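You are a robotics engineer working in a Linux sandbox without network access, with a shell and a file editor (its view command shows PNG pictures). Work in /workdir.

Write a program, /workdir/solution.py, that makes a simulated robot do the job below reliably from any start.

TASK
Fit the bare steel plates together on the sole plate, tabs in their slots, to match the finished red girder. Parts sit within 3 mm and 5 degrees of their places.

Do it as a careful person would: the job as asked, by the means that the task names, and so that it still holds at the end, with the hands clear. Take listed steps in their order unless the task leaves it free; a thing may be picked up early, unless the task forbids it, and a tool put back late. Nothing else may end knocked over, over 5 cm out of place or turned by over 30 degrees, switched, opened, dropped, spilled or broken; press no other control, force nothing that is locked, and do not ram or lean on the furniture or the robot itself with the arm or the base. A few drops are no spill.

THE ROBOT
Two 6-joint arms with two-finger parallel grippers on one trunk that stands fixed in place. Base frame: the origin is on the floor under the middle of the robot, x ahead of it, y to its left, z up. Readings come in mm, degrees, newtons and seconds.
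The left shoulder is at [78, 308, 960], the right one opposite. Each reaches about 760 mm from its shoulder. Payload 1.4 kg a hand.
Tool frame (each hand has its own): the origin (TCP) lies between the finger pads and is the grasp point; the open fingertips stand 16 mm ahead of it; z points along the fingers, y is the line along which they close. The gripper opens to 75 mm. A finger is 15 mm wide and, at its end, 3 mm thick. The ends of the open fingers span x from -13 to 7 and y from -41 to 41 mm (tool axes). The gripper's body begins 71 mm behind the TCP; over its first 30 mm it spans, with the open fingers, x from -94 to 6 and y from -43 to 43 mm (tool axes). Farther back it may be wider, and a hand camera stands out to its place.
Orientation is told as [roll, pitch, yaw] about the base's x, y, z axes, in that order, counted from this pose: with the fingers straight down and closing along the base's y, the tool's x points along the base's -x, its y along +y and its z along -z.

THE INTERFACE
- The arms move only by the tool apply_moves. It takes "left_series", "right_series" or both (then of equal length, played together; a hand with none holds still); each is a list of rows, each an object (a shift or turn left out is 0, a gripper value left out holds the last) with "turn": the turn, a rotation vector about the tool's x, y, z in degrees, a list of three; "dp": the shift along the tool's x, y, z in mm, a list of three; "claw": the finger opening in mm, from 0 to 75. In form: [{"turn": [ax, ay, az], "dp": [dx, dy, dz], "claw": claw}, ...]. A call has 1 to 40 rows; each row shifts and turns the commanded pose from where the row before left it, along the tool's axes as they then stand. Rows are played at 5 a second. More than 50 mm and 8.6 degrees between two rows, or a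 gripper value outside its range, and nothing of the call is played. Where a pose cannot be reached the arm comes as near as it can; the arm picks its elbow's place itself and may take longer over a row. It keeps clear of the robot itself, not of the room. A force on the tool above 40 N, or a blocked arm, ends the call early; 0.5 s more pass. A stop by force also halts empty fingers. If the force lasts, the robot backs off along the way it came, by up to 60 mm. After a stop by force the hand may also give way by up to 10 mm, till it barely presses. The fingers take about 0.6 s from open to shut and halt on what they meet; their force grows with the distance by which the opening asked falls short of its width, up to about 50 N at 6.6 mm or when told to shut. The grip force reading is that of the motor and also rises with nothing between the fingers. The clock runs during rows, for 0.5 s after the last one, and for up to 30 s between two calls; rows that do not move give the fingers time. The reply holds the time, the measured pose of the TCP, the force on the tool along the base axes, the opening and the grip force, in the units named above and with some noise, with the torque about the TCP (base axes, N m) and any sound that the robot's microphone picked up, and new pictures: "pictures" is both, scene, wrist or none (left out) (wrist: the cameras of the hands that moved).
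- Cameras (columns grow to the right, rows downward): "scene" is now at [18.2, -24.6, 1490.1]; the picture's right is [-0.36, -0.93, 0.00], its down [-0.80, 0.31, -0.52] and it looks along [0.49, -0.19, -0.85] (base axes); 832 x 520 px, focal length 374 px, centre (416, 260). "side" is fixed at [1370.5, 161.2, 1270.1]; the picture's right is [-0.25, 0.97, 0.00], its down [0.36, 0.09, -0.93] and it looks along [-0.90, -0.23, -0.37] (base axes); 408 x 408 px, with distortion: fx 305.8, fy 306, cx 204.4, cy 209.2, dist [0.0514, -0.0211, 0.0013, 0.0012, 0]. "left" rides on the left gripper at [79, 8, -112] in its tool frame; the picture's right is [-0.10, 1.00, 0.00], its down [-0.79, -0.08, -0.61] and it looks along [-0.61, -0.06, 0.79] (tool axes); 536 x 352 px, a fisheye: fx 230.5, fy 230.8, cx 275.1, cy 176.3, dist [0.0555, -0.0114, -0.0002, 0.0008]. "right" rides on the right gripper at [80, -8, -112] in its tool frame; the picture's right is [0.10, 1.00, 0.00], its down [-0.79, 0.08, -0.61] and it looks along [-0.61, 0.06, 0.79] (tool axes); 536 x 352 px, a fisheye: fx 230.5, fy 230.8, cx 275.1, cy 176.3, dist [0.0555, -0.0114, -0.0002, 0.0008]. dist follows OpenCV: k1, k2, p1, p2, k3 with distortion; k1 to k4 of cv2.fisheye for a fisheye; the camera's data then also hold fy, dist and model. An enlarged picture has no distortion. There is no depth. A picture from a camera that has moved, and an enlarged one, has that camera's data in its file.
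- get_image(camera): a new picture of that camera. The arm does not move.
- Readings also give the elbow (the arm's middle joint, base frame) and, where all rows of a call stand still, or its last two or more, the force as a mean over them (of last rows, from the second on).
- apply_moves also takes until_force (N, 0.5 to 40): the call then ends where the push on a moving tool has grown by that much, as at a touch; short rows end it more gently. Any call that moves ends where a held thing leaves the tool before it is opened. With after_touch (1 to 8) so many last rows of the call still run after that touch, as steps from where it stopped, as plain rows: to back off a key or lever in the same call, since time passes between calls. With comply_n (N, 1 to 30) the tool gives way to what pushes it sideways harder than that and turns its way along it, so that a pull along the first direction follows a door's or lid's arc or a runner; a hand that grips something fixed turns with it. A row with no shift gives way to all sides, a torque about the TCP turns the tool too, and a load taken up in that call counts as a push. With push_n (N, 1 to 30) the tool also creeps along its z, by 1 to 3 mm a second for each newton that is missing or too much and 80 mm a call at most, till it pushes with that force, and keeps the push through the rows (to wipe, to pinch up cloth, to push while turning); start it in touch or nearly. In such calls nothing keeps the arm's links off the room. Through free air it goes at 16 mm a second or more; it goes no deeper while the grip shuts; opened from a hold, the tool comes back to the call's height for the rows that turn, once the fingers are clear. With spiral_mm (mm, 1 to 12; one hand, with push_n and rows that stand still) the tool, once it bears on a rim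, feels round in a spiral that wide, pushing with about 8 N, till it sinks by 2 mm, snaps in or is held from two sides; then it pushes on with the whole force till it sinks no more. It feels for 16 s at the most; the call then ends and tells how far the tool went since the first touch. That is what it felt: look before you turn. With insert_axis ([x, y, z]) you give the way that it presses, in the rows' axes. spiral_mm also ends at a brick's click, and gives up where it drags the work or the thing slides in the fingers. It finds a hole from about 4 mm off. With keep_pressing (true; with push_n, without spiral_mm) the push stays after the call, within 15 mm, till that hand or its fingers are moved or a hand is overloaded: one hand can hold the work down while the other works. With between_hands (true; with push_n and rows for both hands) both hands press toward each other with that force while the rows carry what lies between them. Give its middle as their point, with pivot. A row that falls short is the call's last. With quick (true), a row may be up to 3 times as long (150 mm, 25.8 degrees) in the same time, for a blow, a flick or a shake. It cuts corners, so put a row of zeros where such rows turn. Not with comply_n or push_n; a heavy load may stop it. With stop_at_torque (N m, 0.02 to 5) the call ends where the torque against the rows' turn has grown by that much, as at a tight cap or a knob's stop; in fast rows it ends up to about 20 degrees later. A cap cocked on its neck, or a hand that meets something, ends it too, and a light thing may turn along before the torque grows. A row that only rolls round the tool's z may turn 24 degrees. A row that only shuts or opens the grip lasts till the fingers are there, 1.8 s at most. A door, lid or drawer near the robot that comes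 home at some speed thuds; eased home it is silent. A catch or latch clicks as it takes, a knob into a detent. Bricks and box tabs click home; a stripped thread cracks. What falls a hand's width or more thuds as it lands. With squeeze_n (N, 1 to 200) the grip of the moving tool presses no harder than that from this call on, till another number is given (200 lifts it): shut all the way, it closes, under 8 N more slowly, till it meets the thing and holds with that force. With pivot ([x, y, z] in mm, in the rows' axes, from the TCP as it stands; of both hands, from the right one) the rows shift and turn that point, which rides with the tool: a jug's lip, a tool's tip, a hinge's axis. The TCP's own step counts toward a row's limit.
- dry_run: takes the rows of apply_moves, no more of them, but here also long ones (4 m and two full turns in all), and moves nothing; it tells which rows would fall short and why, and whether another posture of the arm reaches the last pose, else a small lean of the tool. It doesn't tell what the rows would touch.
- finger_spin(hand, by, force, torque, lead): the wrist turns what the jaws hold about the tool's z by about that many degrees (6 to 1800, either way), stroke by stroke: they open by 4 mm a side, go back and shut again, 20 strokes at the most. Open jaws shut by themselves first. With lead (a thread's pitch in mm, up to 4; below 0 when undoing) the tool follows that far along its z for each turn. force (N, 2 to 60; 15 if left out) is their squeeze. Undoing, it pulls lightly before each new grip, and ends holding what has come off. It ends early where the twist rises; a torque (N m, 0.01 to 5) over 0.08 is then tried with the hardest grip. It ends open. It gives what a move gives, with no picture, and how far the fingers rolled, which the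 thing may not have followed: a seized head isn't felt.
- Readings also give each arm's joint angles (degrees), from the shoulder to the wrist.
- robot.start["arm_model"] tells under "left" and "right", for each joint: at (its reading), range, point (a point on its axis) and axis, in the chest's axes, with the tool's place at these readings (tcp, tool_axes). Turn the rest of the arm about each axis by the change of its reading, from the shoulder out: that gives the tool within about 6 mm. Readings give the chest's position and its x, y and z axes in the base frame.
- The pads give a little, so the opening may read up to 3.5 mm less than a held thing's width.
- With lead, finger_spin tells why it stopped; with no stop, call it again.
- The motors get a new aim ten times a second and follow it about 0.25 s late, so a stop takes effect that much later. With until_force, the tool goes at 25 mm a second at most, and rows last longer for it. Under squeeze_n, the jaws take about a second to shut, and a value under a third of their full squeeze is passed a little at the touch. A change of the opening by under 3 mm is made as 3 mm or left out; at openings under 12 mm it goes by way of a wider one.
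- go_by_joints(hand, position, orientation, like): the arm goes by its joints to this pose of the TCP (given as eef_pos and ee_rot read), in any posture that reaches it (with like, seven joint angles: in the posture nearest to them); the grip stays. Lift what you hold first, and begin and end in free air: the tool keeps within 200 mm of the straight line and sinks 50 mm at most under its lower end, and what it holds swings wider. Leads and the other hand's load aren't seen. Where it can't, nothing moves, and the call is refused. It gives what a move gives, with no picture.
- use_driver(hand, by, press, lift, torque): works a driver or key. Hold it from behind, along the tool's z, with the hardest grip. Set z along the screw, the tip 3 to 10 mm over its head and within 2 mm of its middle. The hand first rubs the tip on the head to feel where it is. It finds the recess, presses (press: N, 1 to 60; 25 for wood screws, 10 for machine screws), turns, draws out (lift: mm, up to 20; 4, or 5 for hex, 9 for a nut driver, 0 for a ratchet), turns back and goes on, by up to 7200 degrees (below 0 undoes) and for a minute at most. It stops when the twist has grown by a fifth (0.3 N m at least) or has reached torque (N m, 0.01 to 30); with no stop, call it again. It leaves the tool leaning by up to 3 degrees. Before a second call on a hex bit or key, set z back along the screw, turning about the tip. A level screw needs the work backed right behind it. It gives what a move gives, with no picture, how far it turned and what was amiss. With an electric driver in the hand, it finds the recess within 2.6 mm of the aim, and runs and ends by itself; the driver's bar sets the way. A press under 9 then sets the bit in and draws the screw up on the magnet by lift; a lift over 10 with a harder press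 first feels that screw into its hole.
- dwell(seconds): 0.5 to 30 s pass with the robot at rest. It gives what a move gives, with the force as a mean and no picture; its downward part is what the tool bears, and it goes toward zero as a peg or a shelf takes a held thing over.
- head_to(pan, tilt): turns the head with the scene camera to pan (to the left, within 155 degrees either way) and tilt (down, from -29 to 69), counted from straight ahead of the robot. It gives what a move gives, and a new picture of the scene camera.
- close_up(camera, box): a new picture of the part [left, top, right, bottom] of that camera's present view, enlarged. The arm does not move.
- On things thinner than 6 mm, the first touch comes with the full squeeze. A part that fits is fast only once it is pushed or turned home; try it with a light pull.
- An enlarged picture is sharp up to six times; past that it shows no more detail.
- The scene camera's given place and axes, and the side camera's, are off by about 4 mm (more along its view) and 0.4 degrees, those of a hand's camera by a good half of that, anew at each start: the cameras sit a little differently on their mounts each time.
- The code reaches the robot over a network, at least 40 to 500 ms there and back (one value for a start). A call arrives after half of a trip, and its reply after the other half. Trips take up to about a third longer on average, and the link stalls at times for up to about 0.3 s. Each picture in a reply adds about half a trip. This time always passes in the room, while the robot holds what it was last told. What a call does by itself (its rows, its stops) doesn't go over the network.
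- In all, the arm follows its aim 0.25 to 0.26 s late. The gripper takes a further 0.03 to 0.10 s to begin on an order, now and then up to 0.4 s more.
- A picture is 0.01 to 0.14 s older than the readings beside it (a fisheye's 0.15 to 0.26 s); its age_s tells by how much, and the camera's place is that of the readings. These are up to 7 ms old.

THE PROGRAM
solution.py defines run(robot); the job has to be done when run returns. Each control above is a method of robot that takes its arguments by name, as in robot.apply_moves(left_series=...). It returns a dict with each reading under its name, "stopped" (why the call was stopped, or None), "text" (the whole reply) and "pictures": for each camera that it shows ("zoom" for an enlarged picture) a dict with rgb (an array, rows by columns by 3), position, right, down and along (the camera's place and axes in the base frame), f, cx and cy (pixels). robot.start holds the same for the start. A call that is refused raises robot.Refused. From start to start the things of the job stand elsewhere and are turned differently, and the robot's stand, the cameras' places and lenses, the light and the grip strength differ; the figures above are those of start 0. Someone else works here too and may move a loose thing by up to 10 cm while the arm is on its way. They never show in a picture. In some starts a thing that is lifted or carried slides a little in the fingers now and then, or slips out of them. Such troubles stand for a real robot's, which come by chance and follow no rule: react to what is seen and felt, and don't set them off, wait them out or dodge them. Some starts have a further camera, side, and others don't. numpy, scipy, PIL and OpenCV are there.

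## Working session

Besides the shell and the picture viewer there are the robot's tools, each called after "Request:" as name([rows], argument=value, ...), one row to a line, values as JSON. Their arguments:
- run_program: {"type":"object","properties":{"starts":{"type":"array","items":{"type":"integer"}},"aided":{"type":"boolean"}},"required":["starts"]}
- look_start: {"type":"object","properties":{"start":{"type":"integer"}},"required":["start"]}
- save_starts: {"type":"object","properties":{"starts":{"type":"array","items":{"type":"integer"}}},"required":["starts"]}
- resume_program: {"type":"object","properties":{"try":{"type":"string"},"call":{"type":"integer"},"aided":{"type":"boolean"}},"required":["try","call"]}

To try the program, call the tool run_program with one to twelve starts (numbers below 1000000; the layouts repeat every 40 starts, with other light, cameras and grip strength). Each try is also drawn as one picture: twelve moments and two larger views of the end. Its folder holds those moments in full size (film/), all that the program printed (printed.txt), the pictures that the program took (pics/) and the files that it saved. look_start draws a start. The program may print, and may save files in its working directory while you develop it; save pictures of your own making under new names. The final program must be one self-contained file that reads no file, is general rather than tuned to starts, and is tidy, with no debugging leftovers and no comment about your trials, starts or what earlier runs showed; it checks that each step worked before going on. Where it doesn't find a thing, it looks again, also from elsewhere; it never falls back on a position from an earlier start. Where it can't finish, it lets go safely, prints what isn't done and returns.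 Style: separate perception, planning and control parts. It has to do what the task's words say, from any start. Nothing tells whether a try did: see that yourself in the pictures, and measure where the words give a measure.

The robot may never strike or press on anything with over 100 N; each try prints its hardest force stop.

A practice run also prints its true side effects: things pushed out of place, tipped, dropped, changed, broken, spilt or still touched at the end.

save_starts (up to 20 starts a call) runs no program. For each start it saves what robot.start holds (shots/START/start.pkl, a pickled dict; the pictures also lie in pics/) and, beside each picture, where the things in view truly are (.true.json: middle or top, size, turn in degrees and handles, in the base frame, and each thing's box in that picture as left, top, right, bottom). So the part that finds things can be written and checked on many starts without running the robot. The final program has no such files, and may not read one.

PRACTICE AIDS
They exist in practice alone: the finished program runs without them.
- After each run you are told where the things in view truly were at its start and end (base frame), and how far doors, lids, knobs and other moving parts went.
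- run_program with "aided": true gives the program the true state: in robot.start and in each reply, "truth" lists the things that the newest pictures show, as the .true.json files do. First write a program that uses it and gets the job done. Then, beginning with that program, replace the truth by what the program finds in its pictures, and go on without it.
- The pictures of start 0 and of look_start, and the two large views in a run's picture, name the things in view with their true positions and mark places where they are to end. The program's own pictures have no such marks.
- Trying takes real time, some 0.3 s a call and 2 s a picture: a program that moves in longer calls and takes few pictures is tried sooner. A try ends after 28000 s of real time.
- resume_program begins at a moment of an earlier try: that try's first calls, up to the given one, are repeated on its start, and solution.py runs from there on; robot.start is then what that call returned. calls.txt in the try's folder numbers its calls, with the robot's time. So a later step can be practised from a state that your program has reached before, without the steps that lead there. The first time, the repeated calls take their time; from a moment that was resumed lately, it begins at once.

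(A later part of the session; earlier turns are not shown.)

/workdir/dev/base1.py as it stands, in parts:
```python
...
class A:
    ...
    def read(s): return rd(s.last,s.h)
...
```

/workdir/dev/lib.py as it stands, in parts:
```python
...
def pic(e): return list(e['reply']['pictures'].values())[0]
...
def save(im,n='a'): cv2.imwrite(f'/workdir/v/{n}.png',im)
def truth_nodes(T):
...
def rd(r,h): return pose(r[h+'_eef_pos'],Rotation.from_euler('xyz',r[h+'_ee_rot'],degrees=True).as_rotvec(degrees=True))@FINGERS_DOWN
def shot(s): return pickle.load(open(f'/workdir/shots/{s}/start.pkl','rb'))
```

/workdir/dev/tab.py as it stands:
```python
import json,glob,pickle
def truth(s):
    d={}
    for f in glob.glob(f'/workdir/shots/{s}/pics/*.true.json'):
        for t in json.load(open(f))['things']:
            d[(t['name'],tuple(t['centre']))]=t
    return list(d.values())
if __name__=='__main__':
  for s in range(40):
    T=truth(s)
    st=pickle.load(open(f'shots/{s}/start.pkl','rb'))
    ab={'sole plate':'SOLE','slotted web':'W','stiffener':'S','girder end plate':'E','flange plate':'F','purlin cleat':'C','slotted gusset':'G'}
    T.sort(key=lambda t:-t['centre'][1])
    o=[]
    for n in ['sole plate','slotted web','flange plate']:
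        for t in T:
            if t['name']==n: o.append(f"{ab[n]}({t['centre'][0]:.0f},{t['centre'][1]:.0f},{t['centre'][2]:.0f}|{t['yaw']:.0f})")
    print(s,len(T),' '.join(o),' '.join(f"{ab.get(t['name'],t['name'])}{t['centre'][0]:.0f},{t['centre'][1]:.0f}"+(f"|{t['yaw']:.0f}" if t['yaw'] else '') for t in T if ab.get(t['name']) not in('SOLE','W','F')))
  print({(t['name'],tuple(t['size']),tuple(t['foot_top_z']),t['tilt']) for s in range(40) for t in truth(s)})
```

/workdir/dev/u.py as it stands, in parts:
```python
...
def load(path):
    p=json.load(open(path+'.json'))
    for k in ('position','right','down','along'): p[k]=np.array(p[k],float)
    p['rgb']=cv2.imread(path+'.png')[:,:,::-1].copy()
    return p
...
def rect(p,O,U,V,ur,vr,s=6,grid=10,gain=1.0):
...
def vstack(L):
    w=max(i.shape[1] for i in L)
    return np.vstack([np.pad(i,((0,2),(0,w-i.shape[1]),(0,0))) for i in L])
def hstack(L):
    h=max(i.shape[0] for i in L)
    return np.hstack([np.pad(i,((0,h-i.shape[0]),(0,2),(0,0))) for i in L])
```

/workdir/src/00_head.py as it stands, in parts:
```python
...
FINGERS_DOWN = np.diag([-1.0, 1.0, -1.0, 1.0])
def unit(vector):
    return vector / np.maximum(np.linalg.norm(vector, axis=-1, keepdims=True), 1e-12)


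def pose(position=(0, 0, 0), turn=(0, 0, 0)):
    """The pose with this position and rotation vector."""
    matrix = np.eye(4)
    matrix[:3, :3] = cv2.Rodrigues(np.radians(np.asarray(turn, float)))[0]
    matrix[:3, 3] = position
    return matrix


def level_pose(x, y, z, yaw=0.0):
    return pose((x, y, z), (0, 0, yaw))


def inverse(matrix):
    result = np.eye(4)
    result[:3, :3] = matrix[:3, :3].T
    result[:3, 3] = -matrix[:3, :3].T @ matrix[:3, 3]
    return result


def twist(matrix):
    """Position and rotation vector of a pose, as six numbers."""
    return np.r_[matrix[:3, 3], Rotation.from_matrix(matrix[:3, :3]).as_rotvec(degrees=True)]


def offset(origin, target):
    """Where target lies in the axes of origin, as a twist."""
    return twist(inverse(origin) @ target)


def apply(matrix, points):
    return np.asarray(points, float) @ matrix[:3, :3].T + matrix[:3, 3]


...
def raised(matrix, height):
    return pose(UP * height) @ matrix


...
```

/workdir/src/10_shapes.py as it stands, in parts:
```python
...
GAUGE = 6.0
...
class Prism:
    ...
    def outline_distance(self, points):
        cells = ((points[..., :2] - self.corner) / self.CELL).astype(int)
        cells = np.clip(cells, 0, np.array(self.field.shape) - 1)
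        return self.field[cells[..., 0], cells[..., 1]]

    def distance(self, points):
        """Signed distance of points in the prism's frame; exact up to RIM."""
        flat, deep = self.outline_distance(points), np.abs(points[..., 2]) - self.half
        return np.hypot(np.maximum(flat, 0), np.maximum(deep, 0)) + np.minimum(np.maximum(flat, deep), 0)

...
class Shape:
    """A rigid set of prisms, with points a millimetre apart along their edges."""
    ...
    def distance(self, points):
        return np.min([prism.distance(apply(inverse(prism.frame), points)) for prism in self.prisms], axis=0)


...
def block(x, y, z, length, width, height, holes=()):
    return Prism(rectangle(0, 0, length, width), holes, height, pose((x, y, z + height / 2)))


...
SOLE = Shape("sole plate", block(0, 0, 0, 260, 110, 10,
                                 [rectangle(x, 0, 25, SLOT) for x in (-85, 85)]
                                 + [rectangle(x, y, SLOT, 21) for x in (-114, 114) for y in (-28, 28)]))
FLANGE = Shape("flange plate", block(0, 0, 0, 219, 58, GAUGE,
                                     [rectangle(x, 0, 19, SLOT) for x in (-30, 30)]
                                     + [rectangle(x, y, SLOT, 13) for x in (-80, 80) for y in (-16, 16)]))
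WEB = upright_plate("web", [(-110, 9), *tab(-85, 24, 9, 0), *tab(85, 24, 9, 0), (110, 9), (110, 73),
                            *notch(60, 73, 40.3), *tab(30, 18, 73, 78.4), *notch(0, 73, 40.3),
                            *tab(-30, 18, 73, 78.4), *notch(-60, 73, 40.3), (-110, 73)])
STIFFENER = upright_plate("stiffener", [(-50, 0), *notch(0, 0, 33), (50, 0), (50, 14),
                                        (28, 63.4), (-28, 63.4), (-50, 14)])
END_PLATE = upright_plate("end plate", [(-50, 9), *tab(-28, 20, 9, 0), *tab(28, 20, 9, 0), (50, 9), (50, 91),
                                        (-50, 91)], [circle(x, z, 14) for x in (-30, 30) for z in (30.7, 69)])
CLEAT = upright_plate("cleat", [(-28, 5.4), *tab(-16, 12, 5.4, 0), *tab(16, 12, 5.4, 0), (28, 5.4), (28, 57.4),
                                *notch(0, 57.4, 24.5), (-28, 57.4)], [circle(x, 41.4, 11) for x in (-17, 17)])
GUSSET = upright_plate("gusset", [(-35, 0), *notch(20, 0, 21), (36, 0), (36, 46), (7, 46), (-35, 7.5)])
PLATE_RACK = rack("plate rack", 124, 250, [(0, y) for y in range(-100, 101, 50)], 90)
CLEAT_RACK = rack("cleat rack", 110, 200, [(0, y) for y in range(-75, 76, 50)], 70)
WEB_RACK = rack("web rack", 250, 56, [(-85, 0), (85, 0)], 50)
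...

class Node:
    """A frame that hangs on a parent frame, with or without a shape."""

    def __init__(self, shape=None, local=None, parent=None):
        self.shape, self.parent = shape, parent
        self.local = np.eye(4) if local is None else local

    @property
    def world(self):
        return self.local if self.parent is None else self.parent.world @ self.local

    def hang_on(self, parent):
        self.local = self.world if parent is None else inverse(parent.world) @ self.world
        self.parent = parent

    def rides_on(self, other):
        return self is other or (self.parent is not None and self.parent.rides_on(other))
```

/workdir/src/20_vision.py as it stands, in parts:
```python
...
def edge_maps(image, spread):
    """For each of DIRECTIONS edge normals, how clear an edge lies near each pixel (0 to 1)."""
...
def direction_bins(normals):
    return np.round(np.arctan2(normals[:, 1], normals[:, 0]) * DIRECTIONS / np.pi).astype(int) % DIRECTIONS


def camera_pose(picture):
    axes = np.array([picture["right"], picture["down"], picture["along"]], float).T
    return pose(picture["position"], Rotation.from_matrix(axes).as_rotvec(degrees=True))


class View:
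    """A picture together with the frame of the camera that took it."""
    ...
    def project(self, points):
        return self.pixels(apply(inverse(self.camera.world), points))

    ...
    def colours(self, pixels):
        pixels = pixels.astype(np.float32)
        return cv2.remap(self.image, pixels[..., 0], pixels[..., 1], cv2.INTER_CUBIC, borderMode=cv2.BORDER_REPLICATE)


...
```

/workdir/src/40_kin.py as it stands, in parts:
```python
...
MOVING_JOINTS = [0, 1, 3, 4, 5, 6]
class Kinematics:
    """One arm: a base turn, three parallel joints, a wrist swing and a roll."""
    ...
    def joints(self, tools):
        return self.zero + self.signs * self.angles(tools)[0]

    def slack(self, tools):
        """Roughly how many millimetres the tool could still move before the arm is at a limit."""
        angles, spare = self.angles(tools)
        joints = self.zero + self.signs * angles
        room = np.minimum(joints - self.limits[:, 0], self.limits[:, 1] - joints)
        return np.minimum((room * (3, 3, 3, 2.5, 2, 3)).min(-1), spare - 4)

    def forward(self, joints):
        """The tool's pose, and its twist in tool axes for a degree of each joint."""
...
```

View /workdir/v/a.png

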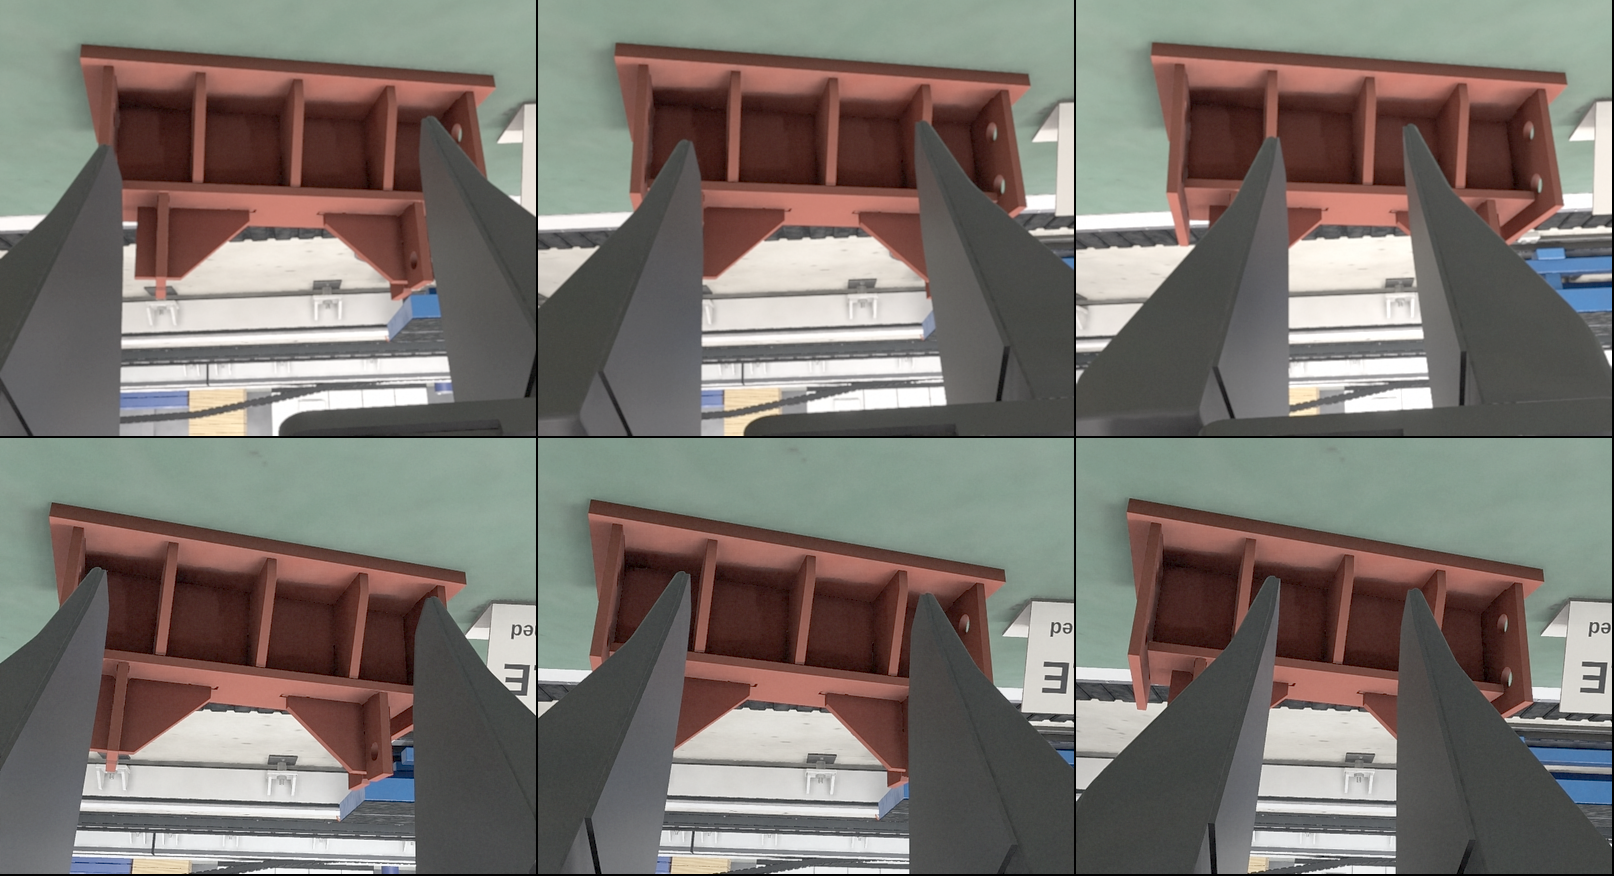

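```bash
cd /workdir/dev; cat > f6.py <<'EOF'
from lib import *
from u import rect
L=[e for e in pickle.load(open('../runs/008_start7/log.pkl','rb')) if e['tag']=='pic']
Z=[e for e in L if 'zoom' in e['reply']['pictures']]
def intool(e):
    p=dict(pic(e));s=1 if e['hand']=='left' else -1
    M=inverse(e['read'])@camera_pose(p);print(twist(M))
    return p
MO={}
for h in('left','right'):
    T=[twist(inverse(rd(shot(s),h))@camera_pose(shot(s)['pictures'][h])) for s in range(40)]
    print(h,np.mean(T,0),np.std(T,0));MO[h]=pose(*np.mean(T,0).reshape(2,3))
o=[]
for e,w in ((Z[0],75),(Z[3],75)):
    p=dict(pic(e));M=MO[e['hand']];p['position']=M[:3,3];p['right'],p['down'],p['along']=M[:3,:3].T
    p['rgb']=(255*(p['rgb']/255.)**.6).astype(np.uint8)
    o.append(hstack([rect(p,(6,0,0),(0,1,0),(0,0,1),(-55,55),(-32,24),8,5),rect(p,(0,37.5*(-1 if e['hand']=='left' else 1),0),(1,0,0),(0,0,1),(-50,14),(-32,24),8,5)]))
save(vstack(o))
EOF
python3 f6.py
```

```text
left [  79.52    7.74 -112.41  -28.44  -31.37   91.77] [0.45 0.4  0.13 0.07 0.06 0.08]
right [  79.46   -7.77 -112.59  -30.57  -27.72   81.1 ] [0.26 0.29 0.18 0.06 0.06 0.06]
```

View /workdir/v/a.png

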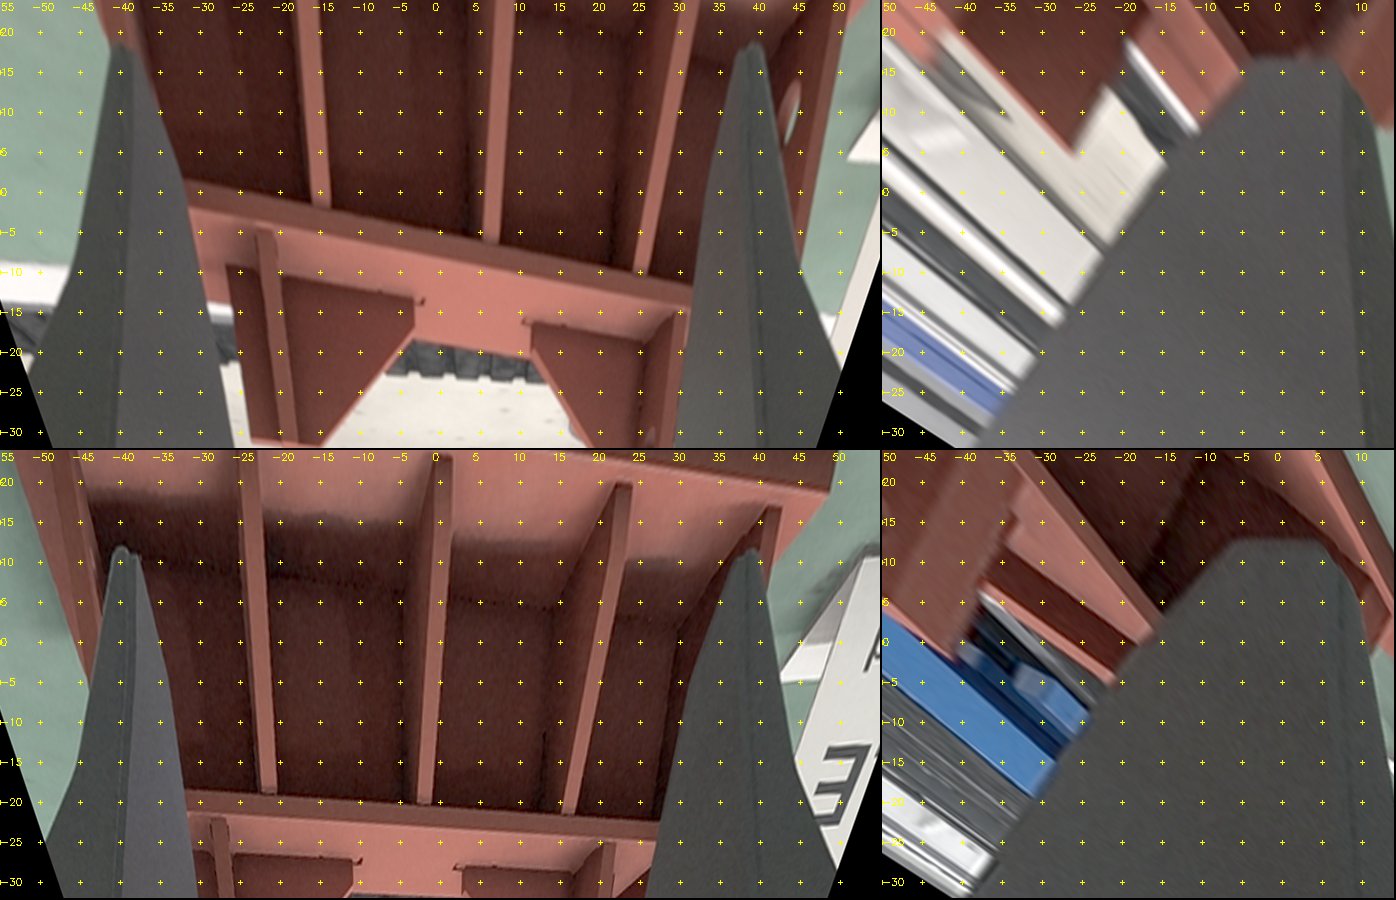

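```bash
cd /workdir/dev; cat > f7.py <<'EOF'
from lib import *
from scipy.optimize import least_squares
LL=pickle.load(open('../runs/008_start7/log.pkl','rb'))
Z=[]
for e in LL:
    if e.get('hand') and e['hand']+'_width' in e['reply']: w=e['reply'][e['hand']+'_width']
    if e['tag']=='pic' and 'zoom' in e['reply']['pictures']: Z.append((e,w))
print([w for e,w in Z])
MO={'left':pose((79.5,7.75,-112.5),(-28.44,-31.37,91.77)),'right':pose((79.5,-7.75,-112.5),(-30.57,-27.72,81.1))}
zs=np.array([16,8,0,-10,-20,-28.])
p0=np.r_[[2.3,3.4,4.5,6,10,14],[-5,-12,-18,-24,-30,-36],0,0,[-1,0,-3],[-1,0,3]]
def model(p,w):
    P=[];D=[]
    for g in (1,-1):
        toe=p[13]*(16-zs)/44;xs=6+p[12]*(16-zs)/44
        out=np.c_[xs,g*(w/2+p[:6]+toe),zs];back=np.c_[p[6:12],g*(w/2+toe),zs];inn=np.c_[xs,g*(w/2+toe),zs]
        for C,n in ((out,8),(back,8),(np.array([out[0],inn[0]]),4),(np.array([back[0],inn[0]]),4)):
            for a,b in zip(C[:-1],C[1:]):
                for t in np.linspace(.2,.8,n): P.append(a+t*(b-a));D.append(unit(b-a))
    return np.array(P),np.array(D)
V=[View(pic(e),Node(None,MO[e['hand']])) for e,w in Z]
def px(p,i,P): return V[i].project(P-(p[14:17] if i<3 else p[17:20]))
p=p0.copy()
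for reach in (9,6,4,3,3):
    M=[]
    for i,(e,w) in enumerate(Z):
        P,D=model(p,w);a=px(p,i,P);t=unit(px(p,i,P+D*.1)-a);n=np.c_[-t[:,1],t[:,0]]
        st=np.arange(-reach,reach,.25);pr=V[i].colours(a[:,None]+st[:,None]*n[:,None]);sl=np.linalg.norm(pr[:,4:]-pr[:,:-4],axis=2)
        M.append((n,(a*n).sum(1)+st[2:-2][sl.argmax(1)]))
    def res(p): return np.concatenate([(px(p,i,model(p,w)[0])*M[i][0]).sum(1)-M[i][1] for i,(e,w) in enumerate(Z)]+[(p-p0)*.05])
    r=least_squares(res,p,loss='cauchy',f_scale=reach/4);p=r.x;print(p,np.median(abs(r.fun)))
EOF
python3 f7.py
```

```text
[75.0, 54.1, 30.1, 75.0, 54.1, 30.1]
[  2.77   4.23   5.37   6.86  10.36  14.    -4.69 -13.06 -20.94 -27.35 -34.95 -41.16   0.11   1.    -0.19   0.46  -1.95   0.36   0.45   3.81] 0.43626958470012767
[  3.12   4.22   5.43   6.66  10.16  13.46  -4.38 -13.95 -21.59 -28.2  -36.04 -41.7   -0.02   1.32  -0.17   0.49  -1.94   0.38   0.48   3.78] 0.38262651652969737
[  3.09   4.2    5.41   6.76  10.33  13.65  -4.54 -14.29 -21.78 -28.42 -36.25 -42.    -0.3    1.35  -0.27   0.48  -1.79   0.31   0.47   3.92] 0.3565909927889095
[  3.08   4.17   5.4    6.71  10.29  13.58  -4.65 -14.47 -21.79 -28.64 -36.43 -42.16  -0.31   1.37  -0.32   0.48  -1.73   0.28   0.48   3.98] 0.3162152437025867
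[  3.06   4.17   5.41   6.74  10.38  13.64  -4.7  -14.56 -21.89 -28.67 -36.58 -42.18  -0.41   1.38  -0.35   0.48  -1.72   0.24   0.48   4.03] 0.29891506381886757
```

```bash
cd /workdir/dev; cat > f8.py <<'EOF'
from lib import *
FINGER_RIM = np.array([(6, 15, -28), (6, 11.5, -20), (6, 7.5, -10), (6, 5.9, 0), (6, 3, 16), (6, 0, 16), (-4.7, 0, 16), (-14.5, 0.3, 8), (-22, 0.5, 0), (-42, 1.4, -28)])
MO={'left':pose((79.5,7.75,-112.5),(-28.44,-31.37,91.77)),'right':pose((79.5,-7.75,-112.5),(-30.57,-27.72,81.1))}
def cal(view,w,stages):
    P=[];D=[]
    for g in (1,-1):
        rim=(FINGER_RIM+(0,w/2,0))*(1,g,1)
        for a,b in zip(rim,rim[1:]):
            P+=list(np.linspace(a,b,8)[1:-1]);D+=[unit(b-a)]*6
    P=np.array(P);t=view.project(P+D)-view.project(P);b=direction_bins(t[:,::-1]*(-1,1))
    best=np.zeros(3)
    for step,spread in stages:
        M=edge_maps(view.image,spread);S=best+step*np.array(list(itertools.product(range(-7,8),repeat=3)))
        px=np.clip(np.round(view.project(P-S[:,None])),0,view.size-1).astype(int);s=M[b,px[...,1],px[...,0]].mean(1);best=S[s.argmax()]
    return np.r_[best,s.max()]
for h in MO:
    R=np.array([cal(View(shot(s)['pictures'][h],Node(None,MO[h])),75,((1,1),(.25,0))) for s in range(40)])
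    print(h,np.median(R,0),R.mean(0),R.std(0),R.min(0),R.max(0))
LL=pickle.load(open('../runs/008_start7/log.pkl','rb'))
for e in LL:
    if e.get('hand') and e['hand']+'_width' in e['reply']: w=e['reply'][e['hand']+'_width']
    if e['tag']=='pic' and w>10: print(e['hand'],w,cal(View(pic(e),Node(None,MO[e['hand']])),w,((1,3),(.25,0)) if 'zoom' in e['reply']['pictures'] else ((1,1),(.25,0))))
EOF
python3 f8.py
```

```text
left [0.   0.25 2.38 0.72] [-0.23  0.49  2.33  0.71] [2.   1.23 2.54 0.06] [-6.5  -1.5  -3.25  0.56] [2.75 3.5  8.75 0.82]
right [0.   0.25 1.75 0.69] [0.16 0.14 1.94 0.69] [1.69 1.41 2.26 0.05] [-3.   -2.5  -3.25  0.56] [5.   3.25 6.5  0.77]
left 75.0 [-0.25  0.75  0.    0.4 ]
left 75.0 [-0.25  0.5  -1.25  0.51]
left 54.1 [-0.75  0.25  0.75  0.3 ]
left 54.1 [ 0.    0.5  -2.25  0.45]
left 30.1 [-1.75  0.5   2.75  0.33]
left 30.1 [ 0.    0.5  -2.25  0.52]
right 75.0 [0.5  0.5  4.5  0.43]
right 75.0 [0.25 0.5  4.75 0.53]
right 54.1 [1.25 0.75 1.75 0.28]
right 54.1 [0.5 0.5 4.  0.5]
right 30.1 [0.75 0.25 2.5  0.32]
right 30.1 [1.25 0.25 2.5  0.51]
```

```bash
cd /workdir/dev; cat > f9.py <<'EOF'
from lib import *
for f in ('008_start7','007_start5','006_start1'):
  LL=pickle.load(open(f'../runs/{f}/log.pkl','rb'))
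  for h in ('left','right'):
    T=np.array([twist(inverse(e['read'])@camera_pose(pic(e))) for e in LL if e.get('cam')==h and e['hand']==h])
    print(f,h,len(T),np.median(T,0),T.std(0), twist(inverse(rd(LL[0]['reply'],h))@camera_pose(LL[0]['reply']['pictures'][h])))
LL=pickle.load(open(f'../runs/008_start7/log.pkl','rb'))
for e in LL[13:30]:
    r=e['reply']
    if 'left_eef_pos' in r: print(r['left_eef_pos'],r['left_ee_rot'],r['left_joint angles'])
for e in LL[:12]:
    if e['tag']=='pic': p=pic(e);print(p['position'],p['along'],p.get('age_s'))
K=Kinematics(LL[0]['reply'],'right')
for e in LL[24:]:
    if 'right_eef_pos' in e['reply']: T=rd(e['reply'],'right');print(offset(T,K.forward(K.joints(T))[0]),K.joints(T)-np.array(e['reply']['right_joint angles'])[MOVING_JOINTS])
EOF
python3 f9.py
```

```text
008_start7 left 6 [  79.3     7.21 -112.48  -28.46  -31.27   91.78] [0.08 0.09 0.07 0.03 0.02 0.03] [  79.59    7.31 -112.5   -28.44  -31.3    91.76]
008_start7 right 10 [  79.08   -7.41 -112.41  -30.63  -27.62   81.13] [0.11 0.16 0.21 0.06 0.04 0.02] [  78.99   -7.21 -112.56  -30.57  -27.68   81.07]
007_start5 left 7 [  79.84    7.89 -112.64  -28.51  -31.26   91.67] [0.16 0.17 0.16 0.04 0.04 0.05] [  79.99    7.91 -112.41  -28.44  -31.33   91.65]
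007_start5 right 16 [  79.3    -8.15 -112.46  -30.68  -27.63   81.  ] [0.37 0.32 0.17 0.06 0.08 0.03] [  79.32   -8.05 -112.15  -30.62  -27.57   80.98]
006_start1 left 20 [  79.53    7.33 -112.44  -28.44  -31.34   91.79] [0.39 0.38 0.31 0.12 0.06 0.06] [  80.03    7.34 -112.43  -28.43  -31.38   91.81]
006_start1 right 35 [  79.26   -7.78 -112.55  -30.57  -27.7    81.13] [0.19 0.24 0.34 0.05 0.06 0.04] [  79.22   -7.95 -112.71  -30.57  -27.64   81.12]
[200.3, 500.2, 999.7] [0.1, 0.1, 0.1] [-47.3, 0.1, 0.0, 100.1, 79.8, 90.1, -47.2]
[200.3, 500.1, 999.7] [0.1, 0.1, 0.0] [-47.3, 0.1, 0.0, 100.1, 79.8, 90.1, -47.2]
[200.4, 500.1, 999.7] [0.1, 0.1, 0.0] [-47.3, 0.1, 0.0, 100.1, 79.8, 90.1, -47.2]
[200.4, 500.2, 999.7] [0.1, 0.1, 0.0] [-47.3, 0.1, 0.0, 100.1, 79.8, 90.1, -47.2]
[200.4, 500.2, 999.7] [0.1, 0.1, 0.0] [-47.3, 0.1, 0.0, 100.0, 79.8, 90.1, -47.2]
[200.3, 500.2, 999.7] [0.1, 0.1, 0.1] [-47.3, 0.1, 0.0, 100.0, 79.8, 90.1, -47.2]
[200.3, 500.2, 999.7] [0.1, 0.1, 0.1] [-47.3, 0.1, 0.0, 100.0, 79.8, 90.1, -47.2]
[200.3, 500.3, 999.7] [0.1, 0.1, 0.1] [-47.3, 0.1, 0.0, 100.0, 79.8, 90.1, -47.2]
[200.3, 500.2, 999.7] [0.1, 0.1, 0.1] [-47.3, 0.1, 0.0, 100.0, 79.9, 90.1, -47.2]
[377.2 -40.  959.8] [ 0.92 -0.07 -0.38] 0.185
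[377.2 -40.  959.8] [ 0.92 -0.07 -0.38] 0.188
[377.8 -40.4 959.5] [ 0.92 -0.06 -0.38] 0.177
[377.8 -40.4 959.5] [ 0.92 -0.06 -0.38] 0.18
[377.6 -40.4 959.4] [ 0.92 -0.06 -0.38] 0.184
[377.6 -40.4 959.4] [ 0.92 -0.06 -0.38] 0.187
[ 0.   -0.   -0.01  0.   -0.   -0.  ] [-0.02  0.01 -0.03  0.04 -0.05 -0.03]
[ 0.01  0.    0.02  0.   -0.    0.  ] [-0.04 -0.03  0.06 -0.02  0.03  0.05]
[ 0.01  0.    0.02  0.   -0.    0.  ] [ 0.05 -0.08 -0.03  0.05 -0.05  0.04]
[ 0.01  0.    0.02  0.   -0.    0.  ] [ 0.07 -0.03  0.14 -0.06  0.06  0.06]
[ 0.02 -0.    0.02  0.   -0.   -0.  ] [ 0.05 -0.06  0.04  0.02  0.03  0.02]
[ 0.02 -0.    0.02  0.   -0.   -0.  ] [ 0.04 -0.09  0.09 -0.12 -0.01  0.01]
[ 0.02 -0.    0.02  0.   -0.   -0.  ] [ 0.01 -0.16  0.24 -0.14 -0.   -0.02]
```

```bash
cd /workdir/src; python3 - <<'EOF'
s=open('10_shapes.py').read()
s=s.replace('''

class Node:''','''SAMPLE = Shape("sample girder", block(0, 0, 0, 260, 110, 10), block(0, 0, 10, 234, 100, 82),
               block(0, 0, 92, 192, 58, 40))

NEWTONS = {WEB: 6.4, STIFFENER: 2.3, END_PLATE: 3.7, FLANGE: 5.6, CLEAT: 1.2, GUSSET: 1.1, SOLE: 21.3}
PLACES = ([(WEB, level_pose(0, 0, 1))]
          + [(END_PLATE, level_pose(x, 0, 1, 90)) for x in (-114, 114)]
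          + [(STIFFENER, level_pose(x, 0, 10, 90)) for x in (0, -60, 60)]
          + [(FLANGE, level_pose(0, 0, 74))]
          + [(CLEAT, level_pose(x, 0, 74.6, 90)) for x in (-80, 80)]
          + [(GUSSET, level_pose(x, 0, 80, yaw)) for x, yaw in ((-60, 180), (60, 0))])
SLOTS = {PLATE_RACK: range(-100, 101, 50), CLEAT_RACK: range(-75, 76, 50), WEB_RACK: [0]}


class Node:''',1) if 'NEWTONS' not in s else s
open('10_shapes.py','w').write(s)
EOF
cat > 50_plan.py <<'EOF'
# ---------------------------------------------------------------------------
# Planning: grasps and clearance
# ---------------------------------------------------------------------------

HALF_TURN = level_pose(0, 0, 0, 180)
FINGER_HEIGHTS = [-71, -52, -44, -28, -10, 0, 16]
FINGER_BACK = [-94, -94, -72, -42, -29, -22, -5]
FINGER_THICKNESS = [25, 25, 25, 15, 7.5, 6, 3]


def hand_spheres(opening):
    """Spheres (x, y, z, radius) in the tool frame that outline the fingers, the body and the camera."""
    spheres = []
    for z in (16, 12, 8, 4, 0, -5, -10, -16, -22, -28, -36, -44, -52, -62):
        back, thickness = np.interp(z, FINGER_HEIGHTS, FINGER_BACK), np.interp(z, FINGER_HEIGHTS, FINGER_THICKNESS)
        spheres += [(x, side * (opening / 2 + depth), z, 0 if z > -30 else 2) for side in (-1, 1)
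                    for depth in (0, thickness) for x in np.linspace(back, 6, min(9, int(2 - back / 7)))]
    spheres += [(x, y, -86, 17) for x in np.linspace(-82, -6, 5) for y in np.linspace(-31, 31, 4)]
    spheres += [(-44, 0, z, 40) for z in (-125, -160, -195)]
    spheres += [(x, 0, -115, radius) for x, radius in ((15, 18), (45, 18), (84, 27))]
    return np.array(spheres, float)


def gaps(points, bodies, reach=70.0):
    """Each point's distance from the nearest of the bodies, up to reach."""
    result = np.full(points.shape[:-1], reach)
    for body in bodies:
        local = apply(inverse(body.world), points)
        near = ((local > body.shape.low - reach) & (local < body.shape.high + reach)).all(-1)
        if near.any():
            result[near] = np.minimum(result[near], body.shape.distance(local[near]))
    return result


def clearance(tools, spheres, bodies):
    """For each tool pose, the smallest gap between the spheres that ride on it and the bodies."""
    tools = np.asarray(tools)
    centres = spheres[:, :3] @ np.swapaxes(tools[..., :3, :3], -1, -2) + tools[..., None, :3, 3]
    return (gaps(centres, bodies) - spheres[:, 3]).min(-1)


class Grasp:
    """A pose of the tool in a plate's frame, with the width that it grips and how far it opens for that."""

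    def __init__(self, tool, width, opening, cost):
        self.tool, self.width, self.opening, self.cost = tool, width, opening, cost


def fingertips_at(point, yaw, tilt):
    """The tool pose with the fingertips at the point, the camera toward yaw and the fingers tilted toward it."""
    return level_pose(*point, yaw) @ pose(turn=(0, -tilt, 0)) @ FINGERS_DOWN @ pose((0, 0, -16))


def face_grasps(shape):
    """Pinches of an upright plate by its faces."""
    pad = np.array([(x, 0, z) for z in range(16, -5, -4) for x in range(6, -19, -4)
                    if x >= np.interp(z, FINGER_HEIGHTS, FINGER_BACK)])
    plate = shape.prisms[0]
    grasps = []
    for yaw, tilt, x, depth in itertools.product((0, 180), range(-20, 51, 10), range(-40, 41, 4), (22, 28)):
        tool = fingertips_at((x, 0, shape.high[2] - depth), yaw, tilt)
        touch = apply(tool, pad)
        touch = touch[plate.outline_distance(apply(inverse(plate.frame), touch)) < -1]
        cover = len(touch) / len(pad)
        if cover > 0.25:
            moment = NEWTONS[shape] * abs(touch[:, 0].mean() - shape.middle[0])
            grasps.append(Grasp(tool, GAUGE, 28, 4 * (1 - cover) ** 2 + moment / 150 + (tilt / 35) ** 2))
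    return grasps


def notch_grasps():
    """Pinches of the web by a tooth, with the fingers in two of its notches."""
    return [Grasp(fingertips_at((x, 0, 60), yaw, tilt) @ pose((3, 0, 0)), 53, 57, 3 + (tilt / 70) ** 2)
            for x in (-30, 30) for yaw in (-90, 90) for tilt in (20, 30, 40, 50)]


def edge_grasps():
    """Pinches of the flange across its width."""
    return [Grasp(fingertips_at((x, 0, -7), yaw, tilt), 58, 75, abs(x) / 30 + (tilt / 35) ** 2)
            for x in range(-44, 45, 4) for yaw in (0, 180) for tilt in range(-20, 41, 10)]


EOF
cd ../dev; cat > p1.py <<'EOF'
from lib import *
from tab import truth
t0=time.time()
FULL=[Node(SOLE)]+[Node(s,p) for s,p in PLACES]
G={s:face_grasps(s) for s in (WEB,END_PLATE,STIFFENER,CLEAT,GUSSET)};G[WEB]+=notch_grasps();G[FLANGE]=edge_grasps()
HS={o:hand_spheres(o) for o in (28,57,75)}
def clear(s,P,B):
    c=np.zeros(len(G[s]))
    for o in HS:
        i=[k for k,g in enumerate(G[s]) if g.opening==o]
        if i: c[i]=clearance([P@G[s][k].tool for k in i],HS[o],B)
    return c
GT={s:np.array([g.tool for g in G[s]]) for s in G};GC={s:np.array([g.cost for g in G[s]]) for s in G}
LIFT={WEB:25,END_PLATE:25,STIFFENER:75,FLANGE:30,CLEAT:20,GUSSET:62}
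DEST=[]
for i,(s,P) in enumerate(PLACES):
    DEST.append([(Q,clear(s,Q,FULL[:i+1])>3.5) for Q in ([P] if s is GUSSET else [P,P@HALF_TURN])]);print(s.name,len(G[s]),[int(c.sum()) for Q,c in DEST[-1]])
N0=truth_nodes(truth(1));SRC={}
for s in G:
    n=[n for n in N0 if n.shape is s]
    SRC[s]=np.min([clear(s,m.world,[b for b in N0 if b is not m]) for m in n],0)>3.5;print(s.name,SRC[s].sum())
print(time.time()-t0)
K={h:Kinematics(shot(0),h) for h in('left','right')}
def sl(k,T,h): return np.minimum(k.slack(T),k.slack(raised(T,h)))
def evaluate(N,soles,M=8):
    src={}
    for s in G:
        for h in K: src[s,h]=[(sl(K[h],n.world@GT[s],32)>M)&SRC[s] for n in N if n.shape is s]
    out=[]
    for (s,P),D in zip(PLACES,DEST):
        r=[]
        for h in K:
            d=np.full(len(soles),99.);v=d.copy()
            for Q,c in D:
                c=c&SRC[s];ok=sl(K[h],soles[:,None]@(Q@GT[s][c]),LIFT[s])>M
                v=np.minimum(v,np.where(ok,GC[s][c]+10,99).min(1));d=np.minimum(d,np.where(ok&np.any(src[s,h],0)[c],GC[s][c],99).min(1))
            r.append(np.minimum(d,v))
        out.append(r)
    return np.array(out),src
if __name__=='__main__':
  for st in range(40):
    N=truth_nodes(truth(st));S=[n for n in N if n.shape is SOLE][0].world
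    o,src=evaluate(N,S[None])
    f=lambda c:'-' if c>90 else 'v' if c>=10 else str(int(c))
    print(st,twist(S)[[0,1,5]].round().astype(int),' '.join(s.name[0].upper()+f(a[0,0])+f(a[1,0]) for (s,P),a in zip(PLACES,o)),'| R reach S',sum(x.any() for x in src[STIFFENER,'right']),'E',sum(x.any() for x in src[END_PLATE,'right']))
EOF
python3 p1.py
```

```text
web 688 [688, 688]
end plate 672 [400, 400]
end plate 672 [400, 400]
stiffener 606 [192, 192]
stiffener 606 [192, 192]
stiffener 606 [192, 192]
flange plate 322 [282, 282]
cleat 475 [475, 475]
cleat 475 [475, 475]
gusset 423 [50]
gusset 423 [48]
web 684
end plate 672
stiffener 606
cleat 395
gusset 54
flange plate 202
4.596216201782227
0 [ 615 -201 -180] W-v E-- E-2 S-- S-- S-1 F-0 C-- C-0 G-- G-- | R reach S 1 E 1
1 [406  31  90] Wv0 E0v E0v S0v S0v S0v F00 C20 C21 G-v G1- | R reach S 0 E 0
2 [664 -91  95] W-v E-v E2v S-1 S-1 S-2 F-- C-1 C-2 G-- G-- | R reach S 1 E 0
3 [ 642  -64 -118] Wvv E2- E3v S24 S2- S21 F-- Cv- Cv1 G-- G-- | R reach S 1 E 0
4 [583 -42 117] Wv3 E-v E0v S-2 S-2 S12 F-- C-1 Cv1 G-- G-- | R reach S 1 E 0
5 [624  58 -73] Wvv E0- E-v S1v S1v S-v F-- Cv- C-2 G-- G-- | R reach S 0 E 0
6 [ 512 -101  -14] Wv0 E0v E-v S-1 S11 S-1 F10 Cv0 C-1 G-- G-- | R reach S 1 E 0
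7 [483 -47  90] Wv0 E2v E0v S01 S11 S01 F00 Cv0 Cv0 G-1 G-- | R reach S 1 E 0
8 [594 123 -92] Wv- E0- E1v S0- S0- S1v F-- Cv- Cv2 G-- G-- | R reach S 0 E 0
9 [593  48 -77] Wvv E0v E-v S1v S0v S2v F-- Cv2 Cv1 G-- G-- | R reach S 0 E 0
10 [ 563    4 -109] Wv3 E0- E1v S1v S1- S1v F-1 Cv- Cv0 G-- G-- | R reach S 0 E 0
11 [ 462 -134 -144] Wv0 E1- E11 S10 S10 S10 F-0 Cv1 Cv0 G-- G-v | R reach S 2 E 1
12 [ 564 -148  -52] Wv3 E-1 E-1 S-0 S-0 S-0 F-0 C-0 C-1 G-- G-- | R reach S 2 E 1
13 [583   9  78] Wvv E1v E1- S1v S1v S1- F-- Cv1 Cv- G-- G-- | R reach S 0 E 0
14 [517 -25 139] Wv0 E-v E0v S-v S-v S0v F00 C-1 Cv0 G-- G-- | R reach S 0 E 0
15 [ 623  -18 -136] Wvv E3- E1v S1- S2- S1- F-- Cv- Cv- G-- G-- | R reach S 0 E 0
16 [611 -42  89] Wv3 E-v E1v S2v S-v S1v F-- C-1 Cv2 G-- G-- | R reach S 0 E 0
17 [477 -79 126] Wv0 E-1 E01 S-0 S-0 S00 F00 C-0 Cv0 G-v G-1 | R reach S 2 E 1
18 [ 605 -167  102] W-3 E-2 E22 S-1 S-1 S-1 F-- C-1 C-1 G-- G-- | R reach S 1 E 1
19 [602   4 -78] Wvv E0v E-v S1v S1v S-v F-- Cv2 C-1 G-- G-- | R reach S 0 E 0
20 [596 -11 114] Wvv E-v E0v S-v S-v S1v F-- C-1 Cv1 G-- G-- | R reach S 0 E 0
21 [648 -79 102] W-v E-v E1v S-1 S-1 S-1 F-- C-1 Cv2 G-- G-- | R reach S 1 E 0
22 [498   3 -65] Wv3 E0v E-v S0v S0v S-v F0- Cv0 C-0 G-- G-- | R reach S 0 E 0
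23 [ 568 -207  173] W-3 E-- E21 S-1 S-- S-0 F-0 C-- C-0 G-- G-- | R reach S 2 E 1
24 [ 465 -129  -94] Wv0 E00 E-0 S10 S00 S20 F-0 Cv0 C-0 G-v G-1 | R reach S 3 E 1
25 [531 146 -94] Wv2 E0- E02 S0- S0- S01 F0- Cv- Cv1 G-- G-- | R reach S 1 E 1
26 [500 -50 -93] Wv3 E0v E2v S12 S02 S12 F10 Cv1 Cv0 G-- G-1 | R reach S 1 E 0
27 [ 576   36 -104] Wvv E0- E1v S1v S0- S1v F-- Cv- Cv1 G-- G-- | R reach S 0 E 0
28 [ 582 -108 -116] Wv3 E1- E32 S21 S12 S21 F-0 Cv2 Cv0 G-- G-- | R reach S 1 E 1
29 [530 -90 -66] Wv3 E01 E-1 S-0 S10 S-0 F1- Cv0 C-0 G-- G-- | R reach S 1 E 1
30 [628 -42 108] Wvv E-v E1v S-v S-v S2v F-- C-1 Cv1 G-- G-- | R reach S 0 E 0
31 [489   8  61] Wv0 E0v E0- S02 S02 S0- F-0 Cv0 Cv- G-- G-- | R reach S 1 E 0
32 [ 610  -98 -101] Wvv E1v E-v S21 S21 S-1 F-- Cv2 C-0 G-- G-- | R reach S 1 E 0
33 [555   0 108] Wv3 E-v E0v S1v S-v S0v F1- C-1 Cv1 G-- G-- | R reach S 0 E 0
34 [ 540 -121  108] Wv3 E-2 E02 S-1 S-1 S21 F-- C-0 Cv0 G-- G-- | R reach S 1 E 1
35 [519 -89 -89] Wv0 E01 E-1 S10 S10 S40 F-0 Cv0 C-0 G-- G-1 | R reach S 2 E 1
36 [ 434 -100  -77] Wv0 E01 E-1 S00 S00 S-0 F00 Cv0 C-0 G-v G-1 | R reach S 2 E 1
37 [ 614   -8 -153] Wvv E-- E1- S2- S-- S1- F-1 C-- Cv- G-- G-- | R reach S 0 E 0
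38 [ 596 -119  105] Wv3 E-v E1v S-1 S-1 S-1 F-- C-1 Cv1 G-- G-- | R reach S 1 E 0
39 [411  30 -72] Wv0 E0v E0v S02 S02 S02 F00 Cv0 Cv0 Gvv G-1 | R reach S 1 E 0
```

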